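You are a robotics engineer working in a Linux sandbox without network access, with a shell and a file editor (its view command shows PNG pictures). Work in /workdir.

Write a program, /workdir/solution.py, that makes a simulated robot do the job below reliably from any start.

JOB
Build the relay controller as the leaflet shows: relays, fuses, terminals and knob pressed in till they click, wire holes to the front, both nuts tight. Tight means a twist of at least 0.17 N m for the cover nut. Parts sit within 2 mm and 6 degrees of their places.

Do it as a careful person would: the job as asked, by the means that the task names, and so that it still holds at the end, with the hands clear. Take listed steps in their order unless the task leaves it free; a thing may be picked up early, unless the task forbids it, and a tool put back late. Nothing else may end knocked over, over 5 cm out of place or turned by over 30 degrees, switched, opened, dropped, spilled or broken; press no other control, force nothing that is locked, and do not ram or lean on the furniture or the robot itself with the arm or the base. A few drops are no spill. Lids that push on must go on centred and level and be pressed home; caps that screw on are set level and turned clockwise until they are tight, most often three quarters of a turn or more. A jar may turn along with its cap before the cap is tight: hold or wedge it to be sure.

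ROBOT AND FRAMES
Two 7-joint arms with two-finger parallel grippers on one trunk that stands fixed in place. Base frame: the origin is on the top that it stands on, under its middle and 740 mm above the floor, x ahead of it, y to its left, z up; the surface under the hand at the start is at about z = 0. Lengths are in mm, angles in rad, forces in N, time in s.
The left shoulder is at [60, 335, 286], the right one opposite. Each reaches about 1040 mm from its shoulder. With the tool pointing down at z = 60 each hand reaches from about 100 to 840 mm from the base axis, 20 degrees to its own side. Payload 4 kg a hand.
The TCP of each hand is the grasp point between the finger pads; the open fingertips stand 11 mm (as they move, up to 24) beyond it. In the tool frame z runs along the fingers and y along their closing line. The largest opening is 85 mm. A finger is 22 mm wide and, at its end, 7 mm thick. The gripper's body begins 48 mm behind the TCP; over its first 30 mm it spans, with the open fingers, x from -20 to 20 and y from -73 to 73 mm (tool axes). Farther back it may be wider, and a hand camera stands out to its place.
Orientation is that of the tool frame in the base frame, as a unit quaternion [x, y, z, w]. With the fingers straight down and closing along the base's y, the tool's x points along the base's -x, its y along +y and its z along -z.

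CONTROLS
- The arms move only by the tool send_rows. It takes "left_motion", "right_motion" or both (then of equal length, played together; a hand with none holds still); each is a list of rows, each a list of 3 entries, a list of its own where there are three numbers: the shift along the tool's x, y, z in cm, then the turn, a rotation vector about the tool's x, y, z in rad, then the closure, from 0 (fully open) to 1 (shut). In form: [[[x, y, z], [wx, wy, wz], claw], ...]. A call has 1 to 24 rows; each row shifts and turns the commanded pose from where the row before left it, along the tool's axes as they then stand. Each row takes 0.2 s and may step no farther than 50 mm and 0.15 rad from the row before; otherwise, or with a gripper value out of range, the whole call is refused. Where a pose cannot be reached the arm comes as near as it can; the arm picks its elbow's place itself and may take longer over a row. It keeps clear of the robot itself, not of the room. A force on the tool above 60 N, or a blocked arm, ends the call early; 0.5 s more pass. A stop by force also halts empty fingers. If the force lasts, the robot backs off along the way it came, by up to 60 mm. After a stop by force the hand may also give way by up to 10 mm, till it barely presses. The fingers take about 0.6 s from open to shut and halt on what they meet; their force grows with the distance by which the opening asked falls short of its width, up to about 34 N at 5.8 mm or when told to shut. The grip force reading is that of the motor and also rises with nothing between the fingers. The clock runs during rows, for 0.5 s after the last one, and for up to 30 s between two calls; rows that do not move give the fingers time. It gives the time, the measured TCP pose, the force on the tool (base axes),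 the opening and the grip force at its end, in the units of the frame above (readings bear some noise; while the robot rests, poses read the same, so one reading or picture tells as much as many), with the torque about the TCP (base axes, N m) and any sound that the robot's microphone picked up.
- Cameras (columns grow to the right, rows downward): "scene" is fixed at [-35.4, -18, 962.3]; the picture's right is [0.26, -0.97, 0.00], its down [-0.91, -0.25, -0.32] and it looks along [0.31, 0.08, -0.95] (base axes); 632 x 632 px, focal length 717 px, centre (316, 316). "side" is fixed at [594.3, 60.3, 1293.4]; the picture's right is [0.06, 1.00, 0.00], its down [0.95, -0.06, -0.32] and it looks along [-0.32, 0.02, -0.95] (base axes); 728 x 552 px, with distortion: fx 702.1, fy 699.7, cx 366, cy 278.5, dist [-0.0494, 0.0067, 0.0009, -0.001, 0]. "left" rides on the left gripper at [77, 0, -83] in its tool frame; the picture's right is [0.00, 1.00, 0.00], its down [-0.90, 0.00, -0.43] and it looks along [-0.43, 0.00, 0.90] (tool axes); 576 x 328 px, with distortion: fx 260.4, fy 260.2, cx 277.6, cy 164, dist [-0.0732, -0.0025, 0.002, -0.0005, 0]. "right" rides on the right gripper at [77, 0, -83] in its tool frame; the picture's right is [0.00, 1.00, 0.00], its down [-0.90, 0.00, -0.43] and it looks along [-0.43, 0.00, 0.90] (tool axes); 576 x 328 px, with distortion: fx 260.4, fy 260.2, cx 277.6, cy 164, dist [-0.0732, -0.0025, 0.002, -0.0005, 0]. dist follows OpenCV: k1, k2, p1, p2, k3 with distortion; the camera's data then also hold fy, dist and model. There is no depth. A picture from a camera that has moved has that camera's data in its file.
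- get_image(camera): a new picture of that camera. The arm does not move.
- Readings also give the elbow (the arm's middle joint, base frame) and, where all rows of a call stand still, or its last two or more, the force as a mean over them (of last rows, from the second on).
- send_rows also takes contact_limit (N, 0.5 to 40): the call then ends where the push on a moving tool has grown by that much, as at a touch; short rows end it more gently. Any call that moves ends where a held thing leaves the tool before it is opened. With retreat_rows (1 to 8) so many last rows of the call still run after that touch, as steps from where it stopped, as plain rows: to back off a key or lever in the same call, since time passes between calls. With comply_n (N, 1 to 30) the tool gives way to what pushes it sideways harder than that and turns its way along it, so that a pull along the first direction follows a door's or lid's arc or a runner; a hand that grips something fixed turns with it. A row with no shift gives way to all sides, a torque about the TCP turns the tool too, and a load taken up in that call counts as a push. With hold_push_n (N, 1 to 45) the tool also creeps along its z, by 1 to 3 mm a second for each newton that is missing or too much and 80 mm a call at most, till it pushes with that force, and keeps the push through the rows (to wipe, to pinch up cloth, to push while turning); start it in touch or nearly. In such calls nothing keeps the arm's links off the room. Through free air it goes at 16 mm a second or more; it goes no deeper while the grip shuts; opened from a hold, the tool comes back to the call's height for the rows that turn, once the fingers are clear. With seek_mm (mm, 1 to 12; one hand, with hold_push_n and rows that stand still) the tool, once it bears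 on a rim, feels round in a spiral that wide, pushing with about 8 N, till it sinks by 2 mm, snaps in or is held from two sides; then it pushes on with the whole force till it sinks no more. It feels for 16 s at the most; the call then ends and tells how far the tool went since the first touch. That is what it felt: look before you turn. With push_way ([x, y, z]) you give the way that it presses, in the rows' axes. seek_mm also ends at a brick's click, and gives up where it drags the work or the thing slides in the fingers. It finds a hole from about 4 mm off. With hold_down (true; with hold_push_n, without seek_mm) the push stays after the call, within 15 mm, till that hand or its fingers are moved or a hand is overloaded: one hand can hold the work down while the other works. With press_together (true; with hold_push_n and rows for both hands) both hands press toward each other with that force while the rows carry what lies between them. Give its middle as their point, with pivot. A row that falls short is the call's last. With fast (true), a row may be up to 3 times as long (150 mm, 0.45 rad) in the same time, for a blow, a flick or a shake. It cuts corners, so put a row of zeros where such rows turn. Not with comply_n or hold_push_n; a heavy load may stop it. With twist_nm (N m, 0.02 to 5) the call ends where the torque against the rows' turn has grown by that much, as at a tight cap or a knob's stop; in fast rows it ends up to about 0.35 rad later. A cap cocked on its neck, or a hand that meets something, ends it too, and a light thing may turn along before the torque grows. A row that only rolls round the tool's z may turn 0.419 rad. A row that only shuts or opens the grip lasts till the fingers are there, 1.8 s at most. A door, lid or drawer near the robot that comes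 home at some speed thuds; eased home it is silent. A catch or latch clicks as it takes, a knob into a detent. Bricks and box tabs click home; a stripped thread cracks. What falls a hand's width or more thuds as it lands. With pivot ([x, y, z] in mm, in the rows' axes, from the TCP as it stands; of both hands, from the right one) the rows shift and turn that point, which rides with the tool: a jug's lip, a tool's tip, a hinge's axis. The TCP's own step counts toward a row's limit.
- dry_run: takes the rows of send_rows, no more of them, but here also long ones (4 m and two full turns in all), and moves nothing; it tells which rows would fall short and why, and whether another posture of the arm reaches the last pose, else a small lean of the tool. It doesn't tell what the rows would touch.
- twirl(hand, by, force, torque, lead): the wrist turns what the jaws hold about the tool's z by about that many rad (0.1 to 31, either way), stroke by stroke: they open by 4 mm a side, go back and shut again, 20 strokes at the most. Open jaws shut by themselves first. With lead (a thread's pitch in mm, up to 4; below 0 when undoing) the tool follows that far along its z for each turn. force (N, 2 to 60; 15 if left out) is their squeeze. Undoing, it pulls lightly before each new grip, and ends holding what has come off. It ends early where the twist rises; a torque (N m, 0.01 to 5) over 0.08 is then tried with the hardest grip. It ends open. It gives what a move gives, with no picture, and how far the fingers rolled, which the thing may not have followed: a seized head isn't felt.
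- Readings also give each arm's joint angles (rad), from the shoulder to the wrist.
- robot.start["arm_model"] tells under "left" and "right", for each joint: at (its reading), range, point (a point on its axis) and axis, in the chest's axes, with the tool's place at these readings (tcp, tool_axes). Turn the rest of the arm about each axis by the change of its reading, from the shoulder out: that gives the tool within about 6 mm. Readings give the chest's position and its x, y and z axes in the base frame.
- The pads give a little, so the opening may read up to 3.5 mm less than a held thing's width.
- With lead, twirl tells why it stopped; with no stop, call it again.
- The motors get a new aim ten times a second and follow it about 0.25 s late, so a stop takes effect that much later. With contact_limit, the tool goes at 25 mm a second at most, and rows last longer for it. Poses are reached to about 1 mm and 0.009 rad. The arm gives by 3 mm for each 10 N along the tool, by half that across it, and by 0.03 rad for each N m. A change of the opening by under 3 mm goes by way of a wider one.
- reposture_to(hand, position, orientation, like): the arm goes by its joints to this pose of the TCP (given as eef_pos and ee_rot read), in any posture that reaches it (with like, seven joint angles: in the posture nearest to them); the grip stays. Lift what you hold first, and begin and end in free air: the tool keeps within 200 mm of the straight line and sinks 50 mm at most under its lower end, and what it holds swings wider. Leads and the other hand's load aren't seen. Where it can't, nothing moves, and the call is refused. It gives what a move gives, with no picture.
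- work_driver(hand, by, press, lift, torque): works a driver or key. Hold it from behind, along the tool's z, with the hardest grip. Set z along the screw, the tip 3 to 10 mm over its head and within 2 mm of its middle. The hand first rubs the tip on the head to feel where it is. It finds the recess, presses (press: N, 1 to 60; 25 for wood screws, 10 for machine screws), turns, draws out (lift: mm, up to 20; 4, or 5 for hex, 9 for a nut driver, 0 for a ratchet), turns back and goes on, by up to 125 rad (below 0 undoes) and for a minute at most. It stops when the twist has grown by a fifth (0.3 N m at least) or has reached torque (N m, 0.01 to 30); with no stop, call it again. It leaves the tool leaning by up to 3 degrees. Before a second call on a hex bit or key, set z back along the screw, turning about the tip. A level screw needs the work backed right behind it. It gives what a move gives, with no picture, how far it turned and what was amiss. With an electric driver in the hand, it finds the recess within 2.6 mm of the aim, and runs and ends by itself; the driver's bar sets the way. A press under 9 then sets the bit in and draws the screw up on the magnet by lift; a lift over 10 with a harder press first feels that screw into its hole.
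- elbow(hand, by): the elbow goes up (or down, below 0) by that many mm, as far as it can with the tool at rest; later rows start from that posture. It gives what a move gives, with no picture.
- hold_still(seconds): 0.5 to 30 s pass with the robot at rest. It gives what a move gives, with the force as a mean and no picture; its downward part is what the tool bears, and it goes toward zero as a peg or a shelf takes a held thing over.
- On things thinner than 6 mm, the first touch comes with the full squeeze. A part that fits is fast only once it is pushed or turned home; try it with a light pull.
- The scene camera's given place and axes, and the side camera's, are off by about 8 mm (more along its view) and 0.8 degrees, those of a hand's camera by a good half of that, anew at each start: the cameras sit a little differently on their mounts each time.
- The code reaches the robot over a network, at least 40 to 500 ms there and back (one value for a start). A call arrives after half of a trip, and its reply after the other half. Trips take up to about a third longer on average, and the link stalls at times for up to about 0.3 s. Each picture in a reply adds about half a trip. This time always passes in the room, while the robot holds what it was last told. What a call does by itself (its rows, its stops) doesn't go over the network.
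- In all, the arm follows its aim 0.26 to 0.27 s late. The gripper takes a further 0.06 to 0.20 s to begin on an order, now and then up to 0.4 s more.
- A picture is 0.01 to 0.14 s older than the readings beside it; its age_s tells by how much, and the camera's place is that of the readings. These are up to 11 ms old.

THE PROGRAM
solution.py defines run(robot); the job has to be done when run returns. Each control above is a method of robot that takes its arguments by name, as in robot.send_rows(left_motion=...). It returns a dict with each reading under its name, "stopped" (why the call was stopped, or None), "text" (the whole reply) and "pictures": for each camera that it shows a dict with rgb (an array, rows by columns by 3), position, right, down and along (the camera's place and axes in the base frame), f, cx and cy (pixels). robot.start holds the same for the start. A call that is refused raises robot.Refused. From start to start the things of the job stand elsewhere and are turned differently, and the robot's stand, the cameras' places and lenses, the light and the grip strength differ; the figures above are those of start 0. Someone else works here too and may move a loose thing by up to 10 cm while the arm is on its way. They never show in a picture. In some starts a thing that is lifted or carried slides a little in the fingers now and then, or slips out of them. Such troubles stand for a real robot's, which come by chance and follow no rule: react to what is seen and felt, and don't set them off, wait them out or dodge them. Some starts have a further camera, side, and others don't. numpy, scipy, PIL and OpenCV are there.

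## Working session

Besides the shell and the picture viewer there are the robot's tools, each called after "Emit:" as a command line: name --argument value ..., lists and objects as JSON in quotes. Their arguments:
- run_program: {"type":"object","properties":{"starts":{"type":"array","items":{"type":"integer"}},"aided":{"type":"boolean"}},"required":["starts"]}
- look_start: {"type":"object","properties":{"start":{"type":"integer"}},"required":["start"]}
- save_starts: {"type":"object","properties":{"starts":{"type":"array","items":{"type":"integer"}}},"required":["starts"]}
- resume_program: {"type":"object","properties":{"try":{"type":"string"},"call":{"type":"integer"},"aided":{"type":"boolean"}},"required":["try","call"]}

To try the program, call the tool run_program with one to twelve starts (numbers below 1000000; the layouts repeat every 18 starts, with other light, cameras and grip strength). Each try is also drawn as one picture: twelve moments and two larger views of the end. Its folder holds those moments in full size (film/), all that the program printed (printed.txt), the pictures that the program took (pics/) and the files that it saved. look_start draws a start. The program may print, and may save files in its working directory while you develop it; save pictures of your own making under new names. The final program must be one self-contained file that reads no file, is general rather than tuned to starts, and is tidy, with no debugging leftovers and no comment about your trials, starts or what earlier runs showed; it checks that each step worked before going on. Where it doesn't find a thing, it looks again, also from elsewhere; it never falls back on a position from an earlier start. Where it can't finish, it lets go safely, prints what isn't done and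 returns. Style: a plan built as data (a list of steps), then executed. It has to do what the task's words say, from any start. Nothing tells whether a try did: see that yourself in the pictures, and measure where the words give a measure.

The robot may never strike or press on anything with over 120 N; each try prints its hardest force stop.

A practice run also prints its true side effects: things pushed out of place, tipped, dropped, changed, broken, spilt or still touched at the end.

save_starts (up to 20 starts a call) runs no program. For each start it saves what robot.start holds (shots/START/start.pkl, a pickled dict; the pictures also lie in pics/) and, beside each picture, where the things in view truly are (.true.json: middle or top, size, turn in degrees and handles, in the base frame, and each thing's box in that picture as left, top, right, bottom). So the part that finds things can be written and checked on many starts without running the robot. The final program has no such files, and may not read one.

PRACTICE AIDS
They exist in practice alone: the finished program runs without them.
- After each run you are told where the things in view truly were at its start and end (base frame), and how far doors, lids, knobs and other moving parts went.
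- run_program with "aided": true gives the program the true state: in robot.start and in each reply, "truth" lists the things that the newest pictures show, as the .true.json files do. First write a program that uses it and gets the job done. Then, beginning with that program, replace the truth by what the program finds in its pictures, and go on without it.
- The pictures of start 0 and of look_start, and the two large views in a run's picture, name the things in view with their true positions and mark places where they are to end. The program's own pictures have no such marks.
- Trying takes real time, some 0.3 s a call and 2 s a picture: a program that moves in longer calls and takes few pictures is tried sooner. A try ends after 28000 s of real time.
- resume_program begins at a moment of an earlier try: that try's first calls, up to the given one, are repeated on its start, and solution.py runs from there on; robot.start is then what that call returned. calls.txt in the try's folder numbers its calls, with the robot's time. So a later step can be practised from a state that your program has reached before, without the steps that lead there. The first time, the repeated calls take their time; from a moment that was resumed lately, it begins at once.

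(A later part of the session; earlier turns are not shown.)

Emit:
run_program --starts '[54,55,57,58,59,65,66,67,68,69,70,71]'

```text
start 54: the program ran to its end; ended at 1970 s after 689 calls; force stops 0; side effects: none; picture: runs/016_start54/film.png
truly, at the start (base frame, mm): spacer middle [473.0, 72.0, 6.0], turned -90.0 degrees; spacer middle [228.0, -83.0, 14.0], turned 159.0 degrees; spacer middle [449.0, -120.0, 14.0], turned 155.0 degrees; spacer middle [171.0, 89.0, 6.0], turned -34.0 degrees; controller board middle [218.0, 265.0, 43.0], turned 60.0 degrees; controller cover middle [396.0, 285.0, 37.0], turned -90.0 degrees; plug-in relay middle [410.0, -85.0, 26.0], turned -90.0 degrees; plug-in relay middle [410.0, -145.0, 26.0], turned -90.0 degrees; plug-in relay middle [410.0, -205.0, 26.0], turned -90.0 degrees; green terminal middle [290.0, -85.0, 25.0], turned -90.0 degrees; green terminal middle [290.0, -145.0, 25.0], turned -90.0 degrees; supply terminal middle [290.0, -205.0, 25.0], turned -90.0 degrees; red fuse middle [350.0, -85.0, 24.0], turned -90.0 degrees; blue fuse middle [350.0, -145.0, 24.0], turned -90.0 degrees; cover nut middle [222.0, 128.0, 15.0], turned -169.0 degrees; cover nut middle [240.0, 36.0, 15.0], turned -90.0 degrees
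truly, at the end (base frame, mm): spacer middle [291.0, 10.0, 22.0], turned -122.0 degrees; spacer middle [365.0, 123.0, 22.0], turned -170.0 degrees; spacer middle [363.0, 18.0, 22.0], turned 151.0 degrees; spacer middle [293.0, 134.0, 22.0], turned -95.0 degrees; controller board middle [328.0, 71.0, 57.0], turned -91.0 degrees; controller cover middle [328.0, 71.0, 45.0], turned -91.0 degrees; plug-in relay middle [329.0, 116.0, 47.0], turned -91.0 degrees; plug-in relay middle [328.0, 89.0, 47.0], turned -92.0 degrees; plug-in relay middle [328.0, 62.0, 47.0], turned -92.0 degrees; green terminal middle [293.0, 46.0, 46.0], turned -92.0 degrees; green terminal middle [294.0, 98.0, 46.0], turned -91.0 degrees; supply terminal middle [364.0, 101.0, 45.0], turned -93.0 degrees; red fuse middle [364.0, 71.0, 45.0], turned -91.0 degrees; blue fuse middle [364.0, 41.0, 45.0], turned -92.0 degrees; cover nut middle [329.0, 139.0, 81.0], turned 169.0 degrees; cover nut middle [250.0, 12.0, 20.0], turned -166.0 degrees
slip on spacer: the spacer cannot be fitted the way it is held
screw on nut: the nut has slipped out of the fingers
screw on nut: no nut is in sight
screw on nut: the nut is no longer where it was
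screw on nut: no nut is in sight
screw on nut: no nut is in sight
screw on nut: no nut is in sight
screw on nut: no nut is in sight
Not done from 15

start 55: the program ran to its end; ended at 1466 s after 452 calls; force stops 0; side effects: none; picture: runs/016_start55/film.png
truly, at the start (base frame, mm): spacer middle [171.0, -41.0, 6.0], turned 8.0 degrees; spacer middle [447.0, -241.0, 14.0], turned -6.0 degrees; spacer middle [454.0, -128.0, 14.0], turned -17.0 degrees; spacer middle [174.0, 156.0, 6.0], turned 103.0 degrees; controller board middle [221.0, 287.0, 43.0], turned 96.0 degrees; controller cover middle [407.0, 317.0, 37.0], turned -91.0 degrees; plug-in relay middle [410.0, -85.0, 26.0], turned -90.0 degrees; plug-in relay middle [410.0, -145.0, 26.0], turned -90.0 degrees; plug-in relay middle [410.0, -205.0, 26.0], turned -90.0 degrees; green terminal middle [290.0, -85.0, 25.0], turned -90.0 degrees; green terminal middle [290.0, -145.0, 25.0], turned -90.0 degrees; supply terminal middle [290.0, -205.0, 25.0], turned -90.0 degrees; red fuse middle [350.0, -85.0, 24.0], turned -90.0 degrees; blue fuse middle [350.0, -145.0, 24.0], turned -90.0 degrees; cover nut middle [240.0, 104.0, 15.0], turned -90.0 degrees; cover nut middle [240.0, 36.0, 15.0], turned -90.0 degrees
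truly, at the end (base frame, mm): spacer middle [294.0, 132.0, 22.0], turned 0.0 degrees; spacer middle [366.0, 18.0, 22.0], turned 8.0 degrees; spacer middle [366.0, 122.0, 22.0], turned -18.0 degrees; spacer middle [294.0, 8.0, 22.0], turned 159.0 degrees; controller board middle [329.0, 71.0, 57.0], turned -90.0 degrees; controller cover middle [330.0, 70.0, 45.0], turned -90.0 degrees; plug-in relay middle [329.0, 89.0, 47.0], turned -92.0 degrees; plug-in relay middle [329.0, 116.0, 47.0], turned -90.0 degrees; plug-in relay middle [329.0, 61.0, 47.0], turned -91.0 degrees; green terminal middle [294.0, 45.0, 46.0], turned -91.0 degrees; green terminal middle [294.0, 97.0, 45.0], turned -90.0 degrees; supply terminal middle [364.0, 101.0, 45.0], turned -90.0 degrees; red fuse middle [365.0, 71.0, 45.0], turned -90.0 degrees; blue fuse middle [365.0, 41.0, 45.0], turned -90.0 degrees; cover nut middle [330.0, 138.0, 81.0], turned -112.0 degrees; cover nut middle [329.0, 2.0, 81.0], turned -110.0 degrees

start 57: the program ran to its end; ended at 1262 s after 445 calls; force stops 0; side effects: none; picture: runs/016_start57/film.png
truly, at the start (base frame, mm): spacer middle [479.0, 100.0, 6.0], turned 61.0 degrees; spacer middle [208.0, -97.0, 6.0], turned 101.0 degrees; spacer middle [162.0, 240.0, 6.0], turned -68.0 degrees; spacer middle [227.0, -69.0, 14.0], turned -176.0 degrees; controller board middle [231.0, 372.0, 41.0], turned -144.0 degrees; controller cover middle [410.0, 355.0, 37.0], turned -114.0 degrees; plug-in relay middle [410.0, -85.0, 26.0], turned -90.0 degrees; plug-in relay middle [410.0, -145.0, 26.0], turned -90.0 degrees; plug-in relay middle [410.0, -205.0, 26.0], turned -90.0 degrees; green terminal middle [290.0, -85.0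, 25.0], turned -90.0 degrees; green terminal middle [290.0, -145.0, 25.0], turned -90.0 degrees; supply terminal middle [290.0, -205.0, 25.0], turned -90.0 degrees; red fuse middle [350.0, -85.0, 24.0], turned -90.0 degrees; blue fuse middle [350.0, -145.0, 24.0], turned -90.0 degrees; cover nut middle [240.0, 104.0, 15.0], turned -90.0 degrees; cover nut middle [240.0, 36.0, 15.0], turned -90.0 degrees
truly, at the end (base frame, mm): spacer middle [293.0, 132.0, 22.0], turned 63.0 degrees; spacer middle [366.0, 121.0, 22.0], turned 89.0 degrees; spacer middle [293.0, 7.0, 22.0], turned 82.0 degrees; spacer middle [365.0, 17.0, 22.0], turned 145.0 degrees; controller board middle [329.0, 70.0, 57.0], turned -90.0 degrees; controller cover middle [329.0, 69.0, 45.0], turned -90.0 degrees; plug-in relay middle [329.0, 61.0, 47.0], turned -91.0 degrees; plug-in relay middle [329.0, 115.0, 47.0], turned -90.0 degrees; plug-in relay middle [328.0, 87.0, 48.0], turned -91.0 degrees; green terminal middle [294.0, 44.0, 46.0], turned -91.0 degrees; green terminal middle [294.0, 96.0, 46.0], turned -90.0 degrees; supply terminal middle [364.0, 100.0, 46.0], turned -89.0 degrees; red fuse middle [365.0, 69.0, 45.0], turned -90.0 degrees; blue fuse middle [365.0, 39.0, 45.0], turned -90.0 degrees; cover nut middle [329.0, 137.0, 81.0], turned -111.0 degrees; cover nut middle [329.0, 1.0, 81.0], turned -115.0 degrees

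start 58: the program ran to its end; ended at 2365 s after 814 calls; force stops 0; side effects: none; picture: runs/016_start58/film.png
truly, at the start (base frame, mm): spacer middle [406.0, 182.0, 14.0], turned -132.0 degrees; spacer middle [601.0, -182.0, 6.0], turned 31.0 degrees; spacer middle [156.0, 131.0, 6.0], turned -145.0 degrees; spacer middle [451.0, -129.0, 14.0], turned -61.0 degrees; controller board middle [236.0, 338.0, 45.0], turned -77.0 degrees; controller cover middle [401.0, 378.0, 37.0], turned 124.0 degrees; plug-in relay middle [410.0, -85.0, 26.0], turned -90.0 degrees; plug-in relay middle [410.0, -145.0, 26.0], turned -90.0 degrees; plug-in relay middle [410.0, -205.0, 26.0], turned -90.0 degrees; green terminal middle [290.0, -85.0, 25.0], turned -90.0 degrees; green terminal middle [235.0, -141.0, 15.0], turned 95.0 degrees; supply terminal middle [290.0, -205.0, 25.0], turned -90.0 degrees; red fuse middle [350.0, -85.0, 24.0], turned -90.0 degrees; blue fuse middle [350.0, -145.0, 24.0], turned -90.0 degrees; cover nut middle [233.0, 171.0, 15.0], turned 58.0 degrees; cover nut middle [240.0, 36.0, 15.0], turned -90.0 degrees
truly, at the end (base frame, mm): spacer middle [293.0, 132.0, 22.0], turned -157.0 degrees; spacer middle [365.0, 19.0, 22.0], turned 58.0 degrees; spacer middle [294.0, 8.0, 22.0], turned -86.0 degrees; spacer middle [365.0, 123.0, 22.0], turned -61.0 degrees; controller board middle [329.0, 71.0, 57.0], turned -90.0 degrees; controller cover middle [329.0, 70.0, 45.0], turned -90.0 degrees; plug-in relay middle [329.0, 116.0, 47.0], turned -90.0 degrees; plug-in relay middle [329.0, 89.0, 47.0], turned -90.0 degrees; green terminal middle [294.0, 45.0, 45.0], turned -90.0 degrees; green terminal middle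 [293.0, 97.0, 46.0], turned -90.0 degrees; supply terminal middle [364.0, 101.0, 45.0], turned -90.0 degrees; red fuse middle [365.0, 71.0, 45.0], turned -90.0 degrees; blue fuse middle [365.0, 41.0, 45.0], turned -90.0 degrees; cover nut middle [329.0, 3.0, 81.0], turned 32.0 degrees; cover nut middle [329.0, 139.0, 81.0], turned -114.0 degrees; knob middle [329.0, 33.0, 83.0], turned -107.0 degrees
lower over studs board: the right arm refuses: it found no way there; nothing moved
lower over studs board: the right arm refuses: it found no way there; nothing moved
lower over studs board: the right arm refuses: it found no way there; nothing moved
lower over studs board: the right arm refuses: it found no way there; nothing moved
click in green terminal: the right arm refuses: it found no way there; nothing moved
click in green terminal: the right arm refuses: it found no way there; nothing moved
click in knob: the knob has slipped out of the fingers

start 59: the program ran to its end; ended at 1387 s after 564 calls; force stops 0; side effects: none; picture: runs/016_start59/film.png
truly, at the start (base frame, mm): spacer middle [204.0, -21.0, 6.0], turned -22.0 degrees; spacer middle [280.0, 216.0, 14.0], turned -109.0 degrees; spacer middle [240.0, -57.0, 14.0], turned 84.0 degrees; spacer middle [160.0, -103.0, 6.0], turned -73.0 degrees; controller board middle [204.0, 361.0, 39.0], turned -89.0 degrees; controller cover middle [424.0, 282.0, 37.0], turned -84.0 degrees; plug-in relay middle [410.0, -85.0, 26.0], turned -90.0 degrees; plug-in relay middle [410.0, -145.0, 26.0], turned -90.0 degrees; plug-in relay middle [410.0, -205.0, 26.0], turned -90.0 degrees; green terminal middle [290.0, -85.0, 25.0], turned -90.0 degrees; green terminal middle [290.0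, -145.0, 25.0], turned -90.0 degrees; supply terminal middle [290.0, -205.0, 25.0], turned -90.0 degrees; red fuse middle [350.0, -85.0, 24.0], turned -90.0 degrees; blue fuse middle [353.0, -135.0, 19.0], turned 13.0 degrees; cover nut middle [240.0, 104.0, 15.0], turned -90.0 degrees; cover nut middle [240.0, 36.0, 15.0], turned -90.0 degrees
truly, at the end (base frame, mm): spacer middle [366.0, 19.0, 22.0], turned -27.0 degrees; spacer middle [294.0, 8.0, 22.0], turned -49.0 degrees; spacer middle [366.0, 122.0, 22.0], turned 131.0 degrees; spacer middle [294.0, 132.0, 22.0], turned -13.0 degrees; controller board middle [330.0, 71.0, 57.0], turned -90.0 degrees; controller cover middle [424.0, 282.0, 37.0], turned -84.0 degrees; plug-in relay middle [330.0, 116.0, 47.0], turned -90.0 degrees; plug-in relay middle [330.0, 89.0, 47.0], turned -90.0 degrees; plug-in relay middle [330.0, 62.0, 47.0], turned -91.0 degrees; green terminal middle [290.0, -85.0, 25.0], turned -90.0 degrees; green terminal middle [290.0, -145.0, 25.0], turned -90.0 degrees; supply terminal middle [290.0, -205.0, 25.0], turned -90.0 degrees; red fuse middle [350.0, -85.0, 24.0], turned -90.0 degrees; blue fuse middle [301.0, -347.0, 5.0], turned 105.0 degrees; cover nut middle [240.0, 104.0, 15.0], turned -90.0 degrees; cover nut middle [240.0, 36.0, 15.0], turned -90.0 degrees
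slip on spacer: the spacer is no longer where it was
click in blue fuse: the blue fuse has met something on its way down
click in blue fuse: the right arm refuses: it found no way there; nothing moved
click in blue fuse: the blue fuse is no longer where it was
click in blue fuse: the blue fuse is no longer where it was
click in blue fuse: the blue fuse is no longer where it was
click in blue fuse: the blue fuse is no longer where it was
Not done from 8

start 65: the program ran to its end; ended at 1030 s after 388 calls; force stops 0; side effects: none; picture: runs/016_start65/film.png
truly, at the start (base frame, mm): spacer middle [479.0, 23.0, 6.0], turned 58.0 degrees; spacer middle [478.0, 217.0, 6.0], turned 168.0 degrees; spacer middle [253.0, -126.0, 14.0], turned 24.0 degrees; spacer middle [192.0, 163.0, 6.0], turned -110.0 degrees; controller board middle [210.0, 346.0, 40.0], turned 65.0 degrees; controller cover middle [396.0, 285.0, 37.0], turned -90.0 degrees; plug-in relay middle [410.0, -85.0, 26.0], turned -90.0 degrees; plug-in relay middle [410.0, -145.0, 26.0], turned -90.0 degrees; plug-in relay middle [410.0, -205.0, 26.0], turned -90.0 degrees; green terminal middle [290.0, -85.0, 25.0], turned -90.0 degrees; green terminal middle [290.0, -145.0, 25.0], turned -90.0 degrees; supply terminal middle [290.0, -205.0, 25.0], turned -90.0 degrees; red fuse middle [350.0, -85.0, 24.0], turned -90.0 degrees; blue fuse middle [350.0, -145.0, 24.0], turned -90.0 degrees; cover nut middle [240.0, 104.0, 15.0], turned -90.0 degrees; cover nut middle [240.0, 36.0, 15.0], turned -90.0 degrees
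truly, at the end (base frame, mm): spacer middle [366.0, 122.0, 22.0], turned 56.0 degrees; spacer middle [294.0, 132.0, 22.0], turned 171.0 degrees; spacer middle [366.0, 19.0, 22.0], turned 26.0 degrees; spacer middle [294.0, 8.0, 22.0], turned -106.0 degrees; controller board middle [210.0, 346.0, 40.0], turned 65.0 degrees; controller cover middle [396.0, 285.0, 37.0], turned -90.0 degrees; plug-in relay middle [410.0, -85.0, 26.0], turned -90.0 degrees; plug-in relay middle [410.0, -145.0, 26.0], turned -90.0 degrees; plug-in relay middle [410.0, -205.0, 26.0], turned -90.0 degrees; green terminal middle [290.0, -85.0, 25.0], turned -90.0 degrees; green terminal middle [290.0, -145.0, 25.0], turned -90.0 degrees; supply terminal middle [290.0, -205.0, 25.0], turned -90.0 degrees; red fuse middle [350.0, -85.0, 24.0], turned -90.0 degrees; blue fuse middle [350.0, -145.0, 24.0], turned -90.0 degrees; cover nut middle [240.0, 104.0, 15.0], turned -90.0 degrees; cover nut middle [240.0, 36.0, 15.0], turned -90.0 degrees
lower over studs board: the right arm refuses: it found no way there; nothing moved
lower over studs board: the right arm refuses: it found no way there; nothing moved
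lower over studs board: the right arm refuses: it found no way there; nothing moved
lower over studs board: the right arm refuses: it found no way there; nothing moved
lower over studs board: the right arm refuses: it found no way there; nothing moved
lower over studs board: the right arm refuses: it found no way there; nothing moved
Not done from 4

start 66: the program ran to its end; ended at 1174 s after 461 calls; force stops 0; side effects: none; picture: runs/016_start66/film.png
truly, at the start (base frame, mm): spacer middle [112.0, -15.0, 6.0], turned -123.0 degrees; spacer middle [460.0, -90.0, 14.0], turned -59.0 degrees; spacer middle [385.0, -143.0, 14.0], turned -108.0 degrees; spacer middle [288.0, -358.0, 14.0], turned 108.0 degrees; controller board middle [169.0, 172.0, 34.0], turned 28.0 degrees; controller cover middle [367.0, 216.0, 37.0], turned 73.0 degrees; plug-in relay middle [410.0, -185.0, 26.0], turned -90.0 degrees; plug-in relay middle [410.0, -245.0, 26.0], turned -90.0 degrees; plug-in relay middle [410.0, -305.0, 26.0], turned -90.0 degrees; green terminal middle [290.0, -185.0, 25.0], turned -90.0 degrees; green terminal middle [290.0, -245.0, 25.0], turned -90.0 degrees; supply terminal middle [290.0, -305.0, 25.0], turned -90.0 degrees; red fuse middle [350.0, -185.0, 24.0], turned -90.0 degrees; blue fuse middle [350.0, -245.0, 24.0], turned -90.0 degrees; cover nut middle [240.0, 4.0, 15.0], turned -90.0 degrees; cover nut middle [226.0, -82.0, 15.0], turned -168.0 degrees
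truly, at the end (base frame, mm): spacer middle [294.0, -91.0, 22.0], turned -69.0 degrees; spacer middle [367.0, 22.0, 22.0], turned -26.0 degrees; spacer middle [366.0, -82.0, 22.0], turned -123.0 degrees; spacer middle [295.0, 33.0, 22.0], turned -166.0 degrees; controller board middle [330.0, -29.0, 57.0], turned -90.0 degrees; controller cover middle [330.0, -29.0, 45.0], turned -90.0 degrees; plug-in relay middle [330.0, -38.0, 47.0], turned -91.0 degrees; plug-in relay middle [330.0, -11.0, 47.0], turned -91.0 degrees; plug-in relay middle [330.0, 16.0, 47.0], turned -90.0 degrees; green terminal middle [294.0, -55.0, 46.0], turned -91.0 degrees; green terminal middle [295.0, -2.0, 45.0], turned -91.0 degrees; supply terminal middle [365.0, 1.0, 45.0], turned -90.0 degrees; red fuse middle [366.0, -29.0, 45.0], turned -91.0 degrees; blue fuse middle [366.0, -59.0, 45.0], turned -91.0 degrees; cover nut middle [331.0, 39.0, 81.0], turned -114.0 degrees; cover nut middle [330.0, -97.0, 81.0], turned 169.0 degrees
screw on nut: the nut is no longer where it was

start 67: the program ran to its end; ended at 1860 s after 686 calls; force stops 0; side effects: none; picture: runs/016_start67/film.png
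truly, at the start (base frame, mm): spacer middle [429.0, 326.0, 6.0], turned 16.0 degrees; spacer middle [113.0, 182.0, 6.0], turned 148.0 degrees; spacer middle [313.0, -168.0, 14.0], turned 154.0 degrees; spacer middle [265.0, -163.0, 14.0], turned -43.0 degrees; controller board middle [198.0, 482.0, 40.0], turned 117.0 degrees; controller cover middle [346.0, 385.0, 37.0], turned -90.0 degrees; plug-in relay middle [360.0, 15.0, 26.0], turned -90.0 degrees; plug-in relay middle [360.0, -45.0, 26.0], turned -90.0 degrees; plug-in relay middle [360.0, -105.0, 26.0], turned -90.0 degrees; green terminal middle [240.0, 15.0, 25.0], turned -90.0 degrees; green terminal middle [240.0, -45.0, 25.0], turned -90.0 degrees; supply terminal middle [240.0, -105.0, 25.0], turned -90.0 degrees; red fuse middle [300.0, 15.0, 24.0], turned -90.0 degrees; blue fuse middle [300.0, -45.0, 24.0], turned -90.0 degrees; cover nut middle [190.0, 204.0, 15.0], turned -90.0 degrees; cover nut middle [185.0, 150.0, 15.0], turned -99.0 degrees
truly, at the end (base frame, mm): spacer middle [252.0, 228.0, 22.0], turned 67.0 degrees; spacer middle [251.0, 104.0, 22.0], turned 174.0 degrees; spacer middle [323.0, 113.0, 22.0], turned 109.0 degrees; spacer middle [324.0, 217.0, 22.0], turned -3.0 degrees; controller board middle [287.0, 166.0, 57.0], turned -91.0 degrees; controller cover middle [287.0, 165.0, 45.0], turned -91.0 degrees; plug-in relay middle [288.0, 184.0, 47.0], turned -91.0 degrees; plug-in relay middle [287.0, 157.0, 47.0], turned -91.0 degrees; plug-in relay middle [288.0, 211.0, 47.0], turned -91.0 degrees; green terminal middle [252.0, 139.0, 46.0], turned -91.0 degrees; green terminal middle [253.0, 192.0, 45.0], turned -91.0 degrees; supply terminal middle [323.0, 195.0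, 46.0], turned -90.0 degrees; red fuse middle [323.0, 165.0, 45.0], turned -91.0 degrees; blue fuse middle [323.0, 135.0, 45.0], turned -91.0 degrees; cover nut middle [278.0, 116.0, 81.0], turned 39.0 degrees; cover nut middle [288.0, 234.0, 81.0], turned -119.0 degrees
click in blue fuse: the blue fuse cannot be fitted the way it is held
screw on nut: the nut has slipped out of the fingers
screw on nut: the plate is not in sight
screw on nut: no nut is in sight
screw on nut: no nut is in sight
screw on nut: no nut is in sight
screw on nut: no nut is in sight
Not done from 15

start 68: the program did not end by itself; ended at 110 s after 43 calls; force stops 0; side effects: none; picture: runs/016_start68/film.png
truly, at the start (base frame, mm): spacer middle [417.0, 17.0, 14.0], turned 7.0 degrees; spacer middle [434.0, 167.0, 14.0], turned 116.0 degrees; spacer middle [163.0, 177.0, 6.0], turned -164.0 degrees; spacer middle [226.0, -119.0, 14.0], turned 112.0 degrees; controller board middle [235.0, 352.0, 43.0], turned -11.0 degrees; controller cover middle [396.0, 285.0, 37.0], turned -90.0 degrees; plug-in relay middle [410.0, -85.0, 26.0], turned -90.0 degrees; plug-in relay middle [410.0, -145.0, 26.0], turned -90.0 degrees; plug-in relay middle [410.0, -205.0, 26.0], turned -90.0 degrees; green terminal middle [290.0, -85.0, 25.0], turned -90.0 degrees; green terminal middle [290.0, -145.0, 25.0], turned -90.0 degrees; supply terminal middle [290.0, -205.0, 25.0], turned -90.0 degrees; red fuse middle [350.0, -85.0, 24.0], turned -90.0 degrees; blue fuse middle [350.0, -145.0, 24.0], turned -90.0 degrees; cover nut middle [240.0, 104.0, 15.0], turned -90.0 degrees; cover nut middle [240.0, 36.0, 15.0], turned -90.0 degrees
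truly, at the end (base frame, mm): spacer middle [417.0, 17.0, 14.0], turned 7.0 degrees; spacer middle [434.0, 167.0, 14.0], turned 116.0 degrees; spacer middle [163.0, 177.0, 6.0], turned -164.0 degrees; spacer middle [226.0, -119.0, 14.0], turned 112.0 degrees; controller board middle [235.0, 352.0, 43.0], turned -11.0 degrees; controller cover middle [396.0, 285.0, 37.0], turned -90.0 degrees; plug-in relay middle [410.0, -85.0, 26.0], turned -90.0 degrees; plug-in relay middle [410.0, -145.0, 26.0], turned -90.0 degrees; plug-in relay middle [410.0, -205.0, 26.0], turned -90.0 degrees; green terminal middle [290.0, -85.0, 25.0], turned -90.0 degrees; green terminal middle [290.0, -145.0, 25.0], turned -90.0 degrees; supply terminal middle [290.0, -205.0, 25.0], turned -90.0 degrees; red fuse middle [350.0, -85.0, 24.0], turned -90.0 degrees; blue fuse middle [350.0, -145.0, 24.0], turned -90.0 degrees; cover nut middle [240.0, 104.0, 15.0], turned -90.0 degrees; cover nut middle [240.0, 36.0, 15.0], turned -90.0 degrees

start 69: the program ran to its end; ended at 1771 s after 623 calls; force stops 0; side effects: none; picture: runs/016_start69/film.png
truly, at the start (base frame, mm): spacer middle [478.0, 224.0, 6.0], turned 93.0 degrees; spacer middle [419.0, -110.0, 14.0], turned -142.0 degrees; spacer middle [207.0, -169.0, 6.0], turned -6.0 degrees; spacer middle [98.0, -58.0, 6.0], turned -23.0 degrees; controller board middle [248.0, 189.0, 45.0], turned -53.0 degrees; controller cover middle [396.0, 185.0, 37.0], turned -90.0 degrees; plug-in relay middle [410.0, -185.0, 26.0], turned -90.0 degrees; plug-in relay middle [410.0, -245.0, 26.0], turned -90.0 degrees; plug-in relay middle [410.0, -305.0, 26.0], turned -90.0 degrees; green terminal middle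 [290.0, -185.0, 25.0], turned -90.0 degrees; green terminal middle [290.0, -245.0, 25.0], turned -90.0 degrees; supply terminal middle [290.0, -305.0, 25.0], turned -90.0 degrees; red fuse middle [350.0, -185.0, 24.0], turned -90.0 degrees; blue fuse middle [350.0, -245.0, 24.0], turned -90.0 degrees; cover nut middle [226.0, -42.0, 15.0], turned -159.0 degrees; cover nut middle [221.0, -127.0, 15.0], turned -6.0 degrees
truly, at the end (base frame, mm): spacer middle [293.0, -93.0, 22.0], turned 94.0 degrees; spacer middle [366.0, 20.0, 22.0], turned -112.0 degrees; spacer middle [365.0, -83.0, 22.0], turned -3.0 degrees; spacer middle [293.0, 31.0, 22.0], turned -109.0 degrees; controller board middle [329.0, -31.0, 57.0], turned -90.0 degrees; controller cover middle [329.0, -31.0, 45.0], turned -90.0 degrees; plug-in relay middle [329.0, -40.0, 47.0], turned -90.0 degrees; plug-in relay middle [330.0, 14.0, 47.0], turned -90.0 degrees; plug-in relay middle [329.0, -14.0, 47.0], turned -90.0 degrees; green terminal middle [294.0, -57.0, 46.0], turned -91.0 degrees; green terminal middle [295.0, -4.0, 46.0], turned -90.0 degrees; supply terminal middle [365.0, -1.0, 46.0], turned -90.0 degrees; red fuse middle [365.0, -31.0, 45.0], turned -91.0 degrees; blue fuse middle [365.0, -61.0, 45.0], turned -90.0 degrees; cover nut middle [330.0, 37.0, 81.0], turned 177.0 degrees; cover nut middle [329.0, -99.0, 84.0], turned 41.0 degrees
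screw on nut: the nut has slipped out of the fingers
screw on nut: no nut is in sight
screw on nut: no nut is in sight
screw on nut: no nut is in sight
screw on nut: no nut is in sight
screw on nut: no nut is in sight
Not done from 15

start 70: the program ran to its end; ended at 1459 s after 460 calls; force stops 0; side effects: none; picture: runs/016_start70/film.png
truly, at the start (base frame, mm): spacer middle [183.0, 203.0, 6.0], turned -162.0 degrees; spacer middle [456.0, -99.0, 14.0], turned -174.0 degrees; spacer middle [343.0, 229.0, 14.0], turned -1.0 degrees; spacer middle [477.0, -30.0, 6.0], turned -91.0 degrees; controller board middle [225.0, 368.0, 44.0], turned -136.0 degrees; controller cover middle [404.0, 374.0, 37.0], turned 96.0 degrees; plug-in relay middle [410.0, -35.0, 26.0], turned -90.0 degrees; plug-in relay middle [410.0, -95.0, 26.0], turned -90.0 degrees; plug-in relay middle [410.0, -155.0, 26.0], turned -90.0 degrees; green terminal middle [290.0, -35.0, 25.0], turned -90.0 degrees; green terminal middle [290.0, -95.0, 25.0], turned -90.0 degrees; supply terminal middle [290.0, -155.0, 25.0], turned -90.0 degrees; red fuse middle [350.0, -35.0, 24.0], turned -90.0 degrees; blue fuse middle [350.0, -95.0, 24.0], turned -90.0 degrees; cover nut middle [228.0, 228.0, 15.0], turned 5.0 degrees; cover nut middle [242.0, 65.0, 15.0], turned -150.0 degrees
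truly, at the end (base frame, mm): spacer middle [294.0, 182.0, 22.0], turned 139.0 degrees; spacer middle [366.0, 172.0, 22.0], turned -179.0 degrees; spacer middle [366.0, 68.0, 22.0], turned -48.0 degrees; spacer middle [294.0, 58.0, 22.0], turned -79.0 degrees; controller board middle [329.0, 120.0, 57.0], turned -90.0 degrees; controller cover middle [329.0, 119.0, 45.0], turned -90.0 degrees; plug-in relay middle [329.0, 165.0, 47.0], turned -91.0 degrees; plug-in relay middle [329.0, 111.0, 47.0], turned -90.0 degrees; plug-in relay middle [329.0, 138.0, 47.0], turned -90.0 degrees; green terminal middle [294.0, 94.0, 45.0], turned -91.0 degrees; green terminal middle [294.0, 146.0, 45.0], turned -90.0 degrees; supply terminal middle [364.0, 150.0, 45.0], turned -91.0 degrees; red fuse middle [365.0, 120.0, 45.0], turned -90.0 degrees; blue fuse middle [365.0, 90.0, 45.0], turned -92.0 degrees; cover nut middle [330.0, 188.0, 81.0], turned -17.0 degrees; cover nut middle [330.0, 52.0, 81.0], turned -174.0 degrees
slip on spacer: no spacer is in sight

start 71: the program ran to its end; ended at 1352 s after 514 calls; force stops 0; side effects: none; picture: runs/016_start71/film.png
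truly, at the start (base frame, mm): spacer middle [456.0, 65.0, 14.0], turned -138.0 degrees; spacer middle [112.0, -151.0, 6.0], turned 133.0 degrees; spacer middle [238.0, -274.0, 14.0], turned 75.0 degrees; spacer middle [351.0, -362.0, 14.0], turned 112.0 degrees; controller board middle [235.0, 216.0, 45.0], turned 128.0 degrees; controller cover middle [396.0, 185.0, 37.0], turned -90.0 degrees; plug-in relay middle [410.0, -185.0, 26.0], turned -90.0 degrees; plug-in relay middle [410.0, -245.0, 26.0], turned -90.0 degrees; plug-in relay middle [410.0, -305.0, 26.0], turned -90.0 degrees; green terminal middle [290.0, -185.0, 25.0], turned -90.0 degrees; green terminal middle [290.0, -245.0, 25.0], turned -90.0 degrees; supply terminal middle [290.0, -305.0, 25.0], turned -90.0 degrees; red fuse middle [350.0, -185.0, 24.0], turned -90.0 degrees; blue fuse middle [350.0, -245.0, 24.0], turned -90.0 degrees; cover nut middle [237.0, 49.0, 15.0], turned 94.0 degrees; cover nut middle [240.0, -64.0, 15.0], turned -90.0 degrees
truly, at the end (base frame, mm): spacer middle [362.0, -83.0, 22.0], turned 178.0 degrees; spacer middle [293.0, 32.0, 22.0], turned 68.0 degrees; spacer middle [365.0, 20.0, 22.0], turned 121.0 degrees; spacer middle [290.0, -92.0, 22.0], turned -160.0 degrees; controller board middle [327.0, -31.0, 57.0], turned -92.0 degrees; controller cover middle [328.0, -31.0, 45.0], turned -92.0 degrees; plug-in relay middle [328.0, 13.0, 47.0], turned -92.0 degrees; plug-in relay middle [328.0, -14.0, 47.0], turned -92.0 degrees; plug-in relay middle [327.0, -40.0, 47.0], turned -92.0 degrees; green terminal middle [291.0, -56.0, 46.0], turned -91.0 degrees; green terminal middle [293.0, -4.0, 45.0], turned -90.0 degrees; supply terminal middle [363.0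, -2.0, 46.0], turned -91.0 degrees; red fuse middle [363.0, -32.0, 45.0], turned -92.0 degrees; blue fuse middle [362.0, -62.0, 45.0], turned -92.0 degrees; cover nut middle [329.0, 37.0, 81.0], turned 70.0 degrees; cover nut middle [325.0, -99.0, 81.0], turned -116.0 degrees
lower over studs board: the board has met something on its way down
```

```bash
cd /workdir && sed -n '/===== 13/,$p' runs/016_start55/log.txt | cut -c1-520
```

```text
===== 13 cover (0, 0, 0.0)
carry True left 1.66 (-0.0 -0.0 68.3 | yaw 90.0 tilt 0.0) w45 c1.11 at (406.9 315.9 75.6 | yaw 88.4 tilt 0.0) to (330.5 68.9 84.0 | yaw 89.7 tilt 0.0)
   #349 l t899 n5 (328.6 60.1 138.7 | yaw 89.9 tilt 0.2) F [-0.2  0.4 -0.4] w85.0  
   #350 l PIC 81
   #351 l t903 n9 (460.2 284.4 169.7 | yaw 88.5 tilt 22.1) F [ 1.2 -0.7  0.2] w85.0  
   #352 l PIC 82
   #353 l t906 n7 (408.3 315.4 115.8 | yaw 88.5 tilt 0.2) F [-0.7  0.   0.2] w85.0  
   #354 l PIC 83
found cover 0.78 (406.69 315.69 8.59 | yaw -1.6 tilt 0.0) moved [-0.23 -0.26  1.22]
carry True left 1.66 (-0.0 -0.0 68.3 | yaw 90.0 tilt 0.0) w45 c1.11 at (406.7 315.7 76.8 | yaw 88.4 tilt 0.0) to (330.5 68.9 84.0 | yaw 89.7 tilt 0.0)
   #355 l t909 n1 (407.5 316.4 115.6 | yaw 88.2 tilt 0.3) F [-0.2  0.3  0. ] w54.6  
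   #356 l t912 n2 (406.7 316.1 94.4 | yaw 88.2 tilt 0.2) F [ 0.2 -1.  -0.7] w54.6 cl=8 
   #357 l t914 n5 (407.2 316.4 76.5 | yaw 88.2 tilt 0.2) F [-0.3  0.1  0.4] w54.6 cl=6 
   #358 l t916 n1 (407.2 316.6 76.8 | yaw 88.2 tilt 0.1) F [0.1 0.4 1.5] w45.1  
   #359 l t918 n4 (407.5 316.0 102.0 | yaw 88.2 tilt 0.3) F [-1.2  0.1 -0.9] w45.1  
   #360 l t921 n11 (329.4 69.5 164.2 | yaw 89.5 tilt 0.3) F [ 0.6 -0.7 -1. ] w45.1  
   #361 l PIC 84
load cover [0.8  0.26 0.52 0.27] slide [-0.75  0.06  0.78] across 0.23 along 1.06 turn [-0.12  0.2  -0.02]
controller (329.71 68.70 15.78 | yaw -0.1 tilt 0.0) 0.67
base (329.84 68.72 15.78 | yaw -0.2 tilt 0.0)
   #362 l t924 n1 (330.3 69.0 165.0 | yaw 89.6 tilt 0.3) F [ 0.4 -0.7 -1.2] w45.1  
   #363 l t925 n2 (328.5 69.1 146.1 | yaw 89.5 tilt 0.4) F [ 0.1 -0.2 -0.9] w45.1 cl=5 
   #364 l t926 n1 (330.1 69.6 146.8 | yaw 90.0 tilt 0.1) F [ 0.1  0.5 -1.9] w45.1  
   #365 l t928 n1 (330.4 68.1 146.2 | yaw 89.9 tilt 0.2) F [-0.4  0.  -1. ] w45.1  
   #366 l t929 n1 (329.4 69.3 147.4 | yaw 89.9 tilt 0.2) F [ 0.2 -0.6 -1.2] w45.1  
   #367 l t930 n1 (329.5 69.1 147.1 | yaw 89.9 tilt 0.2) F [-0.4  0.8 -1.2] w45.1  
   #368 l t934 n17 (329.9 68.9 103.0 | yaw 89.8 tilt 0.5) F [ 0.4  0.3 -0.3] w45.1 cl=5 stopped in row 14 (left hand): TOUCH
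  short of the seat by [ 0.09  0.04 18.24] turned [-0.03 -0.36  0.02]
   #369 l t942 n5 (330.4 68.7 84.7 | yaw 89.6 tilt 0.2) F [ 0.  -0.1  1.2] w45.1 push=9 seek_mm=3 the left tool went since the first touch: [0.2, 0.0, -17.7] / stopped in row 5 (left hand): it sank and bears again, or is held from two sides
   #370 l t944 n1 (330.4 68.8 84.7 | yaw 89.6 tilt 0.2) F [-1.1 -0.7  1.6] w45.1 cl=5 stopped in row 1 (left hand): TOUCH
  short of the seat by [ 0.59 -0.06 -0.06] turned [-0.2  -0.04 -0.22]
   #371 l t946 n1 (330.4 68.7 84.7 | yaw 89.6 tilt 0.2) F [-0.4  0.4  0.7] w51.4  
   #372 l t947 n4 (329.8 67.8 130.8 | yaw 89.7 tilt 0.2) F [ 0.  -0.9  0.3] w51.4  
   #373 l PIC 85
confirm cover 0.77 [0.85 0.04 0.  ] 0.2
STATE 14 call 373 real 2440
===== 14 nut (0, 68, 58.0)
carry True left 1.04 (-0.0 0.0 30.6 | yaw 0.0 tilt 0.0) w24 c0.00 at (240.6 105.3 38.6 | yaw 135.0 tilt 0.0) to (329.9 136.7 104.3 | yaw 134.9 tilt 0.0)
   #374 l t952 n12 (219.1 87.1 82.2 | yaw 135.2 tilt 21.9) F [-0.3  0.5 -0.6] w85.0  
   #375 l PIC 86
   #376 l t955 n5 (241.7 105.4 72.3 | yaw 134.6 tilt 0.3) F [ 0.4 -0.7  0.8] w85.0  
   #377 l PIC 87
found nut 0.54 (240.03 103.18 8.00 | yaw 0.0 tilt 0.0) moved [-0.55 -2.17  0.  ]
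carry True left 1.04 (-0.0 0.0 30.6 | yaw 0.0 tilt 0.0) w24 c0.00 at (240.0 103.2 38.6 | yaw 135.0 tilt 0.0) to (329.9 136.7 104.3 | yaw 134.9 tilt 0.0)
   #378 l t958 n1 (239.7 102.8 72.7 | yaw 135.1 tilt 0.2) F [-0.2 -1.2  0.3] w33.8  
   #379 l t961 n2 (240.7 103.1 57.6 | yaw 135.1 tilt 0.3) F [0.  0.2 0.2] w33.8 cl=8 
   #380 l t963 n5 (240.0 103.3 37.9 | yaw 135.1 tilt 0.4) F [-0.2  0.  -0.4] w33.8 cl=6 
   #381 l t964 n1 (240.2 103.3 38.2 | yaw 135.1 tilt 0.2) F [-0.9  0.4  0.6] w24.5  
   #382 l t966 n4 (239.0 103.7 62.8 | yaw 135.1 tilt 0.2) F [ 0.2  0.1 -0.1] w24.5  
   #383 l t969 n8 (330.5 137.0 135.8 | yaw 135.1 tilt 0.1) F [ 0.9 -0.1 -0.3] w24.5  
   #384 l PIC 88
load nut [0.58 0.55 0.55 0.58] slide [-2.9   0.02  3.76] across 0.14 along 4.75 turn [ 0.02 -4.38  0.01]
controller (329.92 68.93 15.78 | yaw -0.2 tilt 0.0) 0.72
base (329.56 68.87 15.78 | yaw -0.3 tilt 0.0)
   #385 l t971 n1 (330.0 136.9 135.7 | yaw 135.1 tilt 0.1) F [-0.1  0.6 -0.2] w24.5  
   #386 l t973 n2 (329.9 136.5 118.7 | yaw 135.1 tilt 0.1) F [ 1.2 -0.1 -0.3] w24.5 cl=5 
   #387 l t975 n6 (330.7 137.3 110.0 | yaw 135.1 tilt 0.1) F [0.4 0.2 0.7] w24.4 cl=3 stopped in row 5 (left hand): TOUCH
  short of the seat by [0.77 0.49 6.02] turned [ 0.11 -0.04  0.35]
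   #388 l t980 n5 (330.9 137.3 109.9 | yaw 134.8 tilt 0.3) F [ 0.1 -0.7 -0.9] w24.4 push=5 seek_mm=2 the left tool went since the first touch: [0.3, -0.1, -0.2] / stopped in row 5 (left hand): it sank and bears again, or is held from two sides
  short of the seat by [0.97 0.49 5.92] turned [-0.17  0.19  0.09]
   #389 l t1029 twirl (330.6 137.9 109.0 | yaw -12.4 tilt 0.7) F [-0.3 -1.   0.3] M [0.03 0.   0.02] w37.2 by=12 fingers rolled: 12.008 / strokes: 5
  short of the seat by [0.67 1.09 5.02] turned [  -0.79    0.5  -147.13]
   #390 l PIC 89
   #391 l t1089 twirl (329.7 137.7 107.4 | yaw 19.8 tilt 0.9) F [ 0.2 -0.7 -0.1] M [0.03 0.01 0.03] w37.2 by=12 fingers rolled: 12.008 / strokes: 5
  short of the seat by [-0.23  0.89  3.42] turned [  -0.9     0.67 -114.92]
   #392 l PIC 90
   #393 l t1150 twirl (331.0 138.8 106.4 | yaw 52.5 tilt 1.2) F [ 0.4  0.4 -0.2] M [0.   0.   0.03] w37.2 by=12 fingers rolled: 12.008 / strokes: 6
  short of the seat by [1.07 1.99 2.42] turned [ -0.8    1.01 -82.27]
   #394 l PIC 91
   #395 l t1168 twirl (331.3 138.5 106.0 | yaw -15.9 tilt 0.9) F [-0.1  0.2 -0.6] M [-0.02 -0.02  0.02] w36.8 by=12 fingers rolled: 1.868 / strokes: 3 / stopped: the twist at the wrist rose to the torque asked for
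  short of the seat by [1.37 1.69 2.02] turned [  -1.27    0.19 -150.6 ]
   #396 l PIC 92
   #397 l t1170 n1 (331.3 138.5 106.0 | yaw -15.9 tilt 0.9) F [ 0.6 -0.1 -0.1] w30.8  
   #398 l t1172 n4 (330.3 139.0 150.2 | yaw -15.9 tilt 0.8) F [-0.2 -0.1 -0.8] w30.8  
   #399 l PIC 93
confirm nut 0.40 [ 0.74  0.42 -0.  ] 0.0
STATE 15 call 399 real 3060
===== 15 nut (0, -68, 58.0)
carry True right 0.51 (-0.0 0.0 30.6 | yaw 0.0 tilt 0.0) w24 c0.00 at (240.0 36.5 38.6 | yaw -135.0 tilt 0.0) to (329.6 0.9 104.3 | yaw -135.2 tilt 0.0)
   #400 l t1178 n15 (330.8 600.1 299.6 | yaw 90.2 tilt 0.2) F [0.3 0.  0.4] w30.5  
   #401 r t1183 n19 (239.1 34.9 90.0 | yaw -75.0 tilt 0.3) F [ 0.2 -0.1  0.1] w84.6  
   #402 r PIC 94
   #403 r t1187 n10 (240.5 36.5 71.5 | yaw -134.7 tilt 0.3) F [ 0.6  1.5 -0.7] w84.6  
   #404 r PIC 95
found nut 0.55 (240.53 36.40 8.00 | yaw -0.0 tilt 0.0) moved [ 0.58 -0.11 -0.  ]
carry True right 0.51 (-0.0 0.0 30.6 | yaw 0.0 tilt 0.0) w24 c0.00 at (240.5 36.4 38.6 | yaw -135.0 tilt 0.0) to (329.6 0.9 104.3 | yaw -135.2 tilt 0.0)
   #405 r t1190 n1 (240.6 36.5 71.7 | yaw -135.1 tilt 0.3) F [0.3 0.  0.1] w34.4  
   #406 r t1192 n2 (241.0 36.4 56.3 | yaw -135.1 tilt 0.3) F [ 1.1 -0.4 -0.8] w34.4 cl=8 
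   #407 r t1194 n5 (241.3 37.3 39.2 | yaw -135.1 tilt 0.3) F [-0.9 -0.1  0. ] w34.4 cl=6 
   #408 r t1196 n1 (240.7 36.5 39.5 | yaw -135.1 tilt 0.3) F [-0.1  0.   0.1] w34.4  
   #409 r t1197 n1 (240.8 36.1 38.3 | yaw -135.1 tilt 0.3) F [ 0.1 -0.2  0.6] w24.8  
   #410 r t1199 n4 (241.3 36.1 63.4 | yaw -135.1 tilt 0.3) F [ 0.4  0.1 -0.3] w24.8  
   #411 r t1202 n7 (328.0 0.4 134.6 | yaw -135.3 tilt 0.4) F [ 0.  -0.2 -0.5] w24.8  
   #412 r PIC 96
load nut [0.44 0.4  0.37 0.38] slide [-1.2   0.04  1.3 ] across 0.21 along 1.75 turn [ 0.24 -0.88  0.  ]
controller (331.39 70.22 15.78 | yaw -0.9 tilt 0.0) 0.71
base (331.01 70.56 15.78 | yaw -0.7 tilt 0.0)
   #413 r t1204 n1 (329.1 2.3 135.4 | yaw -136.0 tilt 0.4) F [-0.7 -0.2 -0.9] w24.8  
   #414 r t1206 n2 (328.6 2.0 118.8 | yaw -135.8 tilt 0.4) F [ 0.2 -0.1 -0.4] w24.8 cl=5 
   #415 r t1207 n1 (330.4 2.6 117.0 | yaw -136.0 tilt 0.4) F [ 0.2  0.5 -0.3] w24.8  
   #416 r t1209 n1 (329.9 2.5 118.2 | yaw -135.8 tilt 0.4) F [-0.3  0.1  0. ] w24.8  
   #417 r t1210 n6 (330.3 2.9 110.4 | yaw -135.8 tilt 0.4) F [ 0.1  1.  -0.9] w24.6 cl=3 stopped in row 4 (right hand): TOUCH
  short of the seat by [0.2  0.36 6.32] turned [-0.28 -0.24 -0.1 ]
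   #418 r t1225 n5 (330.0 2.8 109.9 | yaw -136.7 tilt 0.8) F [0.9 0.4 0.8] w24.1 push=5 seek_mm=2 the right tool went since the first touch: [-0.2, -0.3, -0.7] / stopped in row 5 (right hand): it sank and bears again, or is held from two sides
  short of the seat by [-0.1   0.26  5.82] turned [ 0.3  -0.74 -0.93]
   #419 r t1275 twirl (329.7 2.8 108.3 | yaw 75.9 tilt 1.1) F [ 0.   0.5 -0.8] M [-0.01  0.01  0.01] w37.1 by=12 fingers rolled: 12.008 / strokes: 5
  short of the seat by [-0.4   0.26  4.22] turned [   1.26   -0.65 -148.38]
   #420 r PIC 97
   #421 r t1335 twirl (328.9 2.7 106.4 | yaw 108.6 tilt 1.6) F [ 0.8  0.8 -0.2] M [0.03 0.01 0.  ] w36.1 by=12 fingers rolled: 12.008 / strokes: 5
  short of the seat by [-1.2   0.16  2.32] turned [   1.86   -0.57 -115.6 ]
   #422 r PIC 98
   #423 r t1395 twirl (328.7 2.2 105.3 | yaw 140.7 tilt 1.9) F [-0.8 -0.2  0.4] M [0.03 0.01 0.01] w37.2 by=12 fingers rolled: 12.008 / strokes: 6
  short of the seat by [-1.4  -0.34  1.22] turned [  1.84  -0.87 -83.51]
   #424 r PIC 99
   #425 r t1412 twirl (328.9 1.7 105.2 | yaw 93.2 tilt 1.9) F [-0.2 -0.5 -0.6] M [0.   0.05 0.  ] w36.6 by=12 fingers rolled: 1.641 / strokes: 3 / stopped: the twist at the wrist rose to the torque asked for
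  short of the seat by [-1.2  -0.84  1.12] turned [   2.41    0.2  -131.08]
   #426 r PIC 100
   #427 r t1415 n1 (328.8 1.5 105.4 | yaw 93.2 tilt 1.9) F [-0.1  0.   0.1] w30.8  
   #428 r t1417 n4 (329.0 1.7 150.9 | yaw 93.2 tilt 1.9) F [ 0.5 -0.4  0.3] w30.8  
   #429 r PIC 101
confirm nut 0.52 [-1.03  0.19  0.  ] 0.0
STATE 16 call 429 real 3696
===== 16 knob (0, -38, 60.0)
carry True right 0.88 (-0.0 0.0 26.9 | yaw 0.0 tilt 0.0) w21 c0.10 at (369.3 -221.0 40.9 | yaw -90.0 tilt 0.0) to (330.8 32.2 102.7 | yaw -90.9 tilt 0.0)
   #430 r t1425 n24 (394.0 -213.1 129.5 | yaw -97.3 tilt 21.1) F [-1.  -0.2  0.3] w85.0  
   #431 r t1427 n3 (397.0 -222.4 90.4 | yaw -90.2 tilt 22.0) F [-0.4  0.4  0. ] w85.0  
   #432 r PIC 102
   #433 r t1430 n5 (369.7 -221.3 81.0 | yaw -89.9 tilt 0.2) F [ 0.5 -0.1  0.9] w85.0  
   #434 r PIC 103
found knob 0.63 (370.41 -220.89 14.00 | yaw -0.0 tilt 0.0) moved [ 1.13  0.09 -0.  ]
carry True right 0.88 (-0.0 0.0 26.9 | yaw 0.0 tilt 0.0) w21 c0.10 at (370.4 -220.9 40.9 | yaw -90.0 tilt 0.0) to (330.8 32.2 102.7 | yaw -90.9 tilt 0.0)
   #435 r t1434 n1 (370.1 -221.0 81.1 | yaw -89.9 tilt 0.2) F [0.5 1.  0.3] w30.9  
   #436 r t1436 n2 (369.7 -219.7 59.2 | yaw -89.9 tilt 0.0) F [ 0.  -0.8 -0.1] w30.9 cl=8 
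   #437 r t1437 n1 (370.7 -220.5 59.5 | yaw -89.9 tilt 0.2) F [-0.1 -1.1 -0.4] w30.9  
   #438 r t1439 n5 (370.7 -221.7 39.9 | yaw -89.9 tilt 0.2) F [1.  0.3 0.1] w30.9 cl=6 
   #439 r t1440 n1 (371.2 -221.0 41.4 | yaw -89.9 tilt 0.2) F [ 0.6 -0.2  0.6] w30.9  
   #440 r t1442 n1 (371.1 -221.1 41.3 | yaw -89.9 tilt 0.2) F [1.1 0.4 0.3] w20.6  
   #441 r t1443 n4 (370.0 -221.3 65.6 | yaw -90.0 tilt 0.2) F [-0.4  0.1 -0.5] w20.6  
   #442 r t1447 n11 (330.0 30.2 131.5 | yaw -90.5 tilt 0.4) F [ 0.1 -0.4 -0.1] w20.6  
   #443 r PIC 104
load knob [0.47 0.47 0.42 0.4 ] slide [ 0.08  0.15 -0.24] across 0.17 along -0.24 turn [ 0.34  0.19 -0.  ]
controller (330.34 71.08 15.78 | yaw -1.0 tilt 0.0) 0.64
base (329.87 71.25 15.78 | yaw -1.3 tilt 0.0)
   #444 r t1449 n1 (328.9 32.3 132.4 | yaw -91.0 tilt 0.2) F [-0.5 -0.3 -0.1] w20.6  
   #445 r t1451 n2 (328.6 33.0 115.9 | yaw -91.0 tilt 0.4) F [-0.3 -0.3 -0.2] w20.6 cl=5 
   #446 r t1452 n1 (329.7 33.0 116.3 | yaw -91.0 tilt 0.4) F [ 0.  -0.1 -0.1] w20.6  
   #447 r t1454 n1 (329.2 33.3 117.5 | yaw -91.0 tilt 0.4) F [ 0.1 -0.6  0.3] w20.6  
   #448 r t1456 n6 (329.2 32.9 101.8 | yaw -91.0 tilt 0.3) F [ 0.8 -0.7 -0.5] w20.6 cl=4 heard: snap / stopped in row 6 (right hand): TOUCH
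  short of the seat by [ 0.21 -0.15 -1.27] turned [0.08 0.24 0.34]
  short of the seat by [ 0.21 -0.15 -1.27] turned [0.08 0.24 0.34]
  short of the seat by [ 0.21 -0.15 -1.27] turned [0.08 0.24 0.34]
   #449 r t1458 n1 (329.2 32.9 101.8 | yaw -91.0 tilt 0.4) F [ 1.  -0.1  1. ] w26.5  
   #450 r t1460 n4 (330.0 33.2 147.3 | yaw -91.0 tilt 0.3) F [0.1 0.1 0.3] w26.5  
   #451 r PIC 105
confirm knob 0.65 [-0.56  0.57  0.  ] 0.0
ALL DONE
   #452 r t1466 n19 (328.0 -597.9 301.7 | yaw -90.4 tilt 0.1) F [ 0.4 -0.3 -0.2] w26.5  
```

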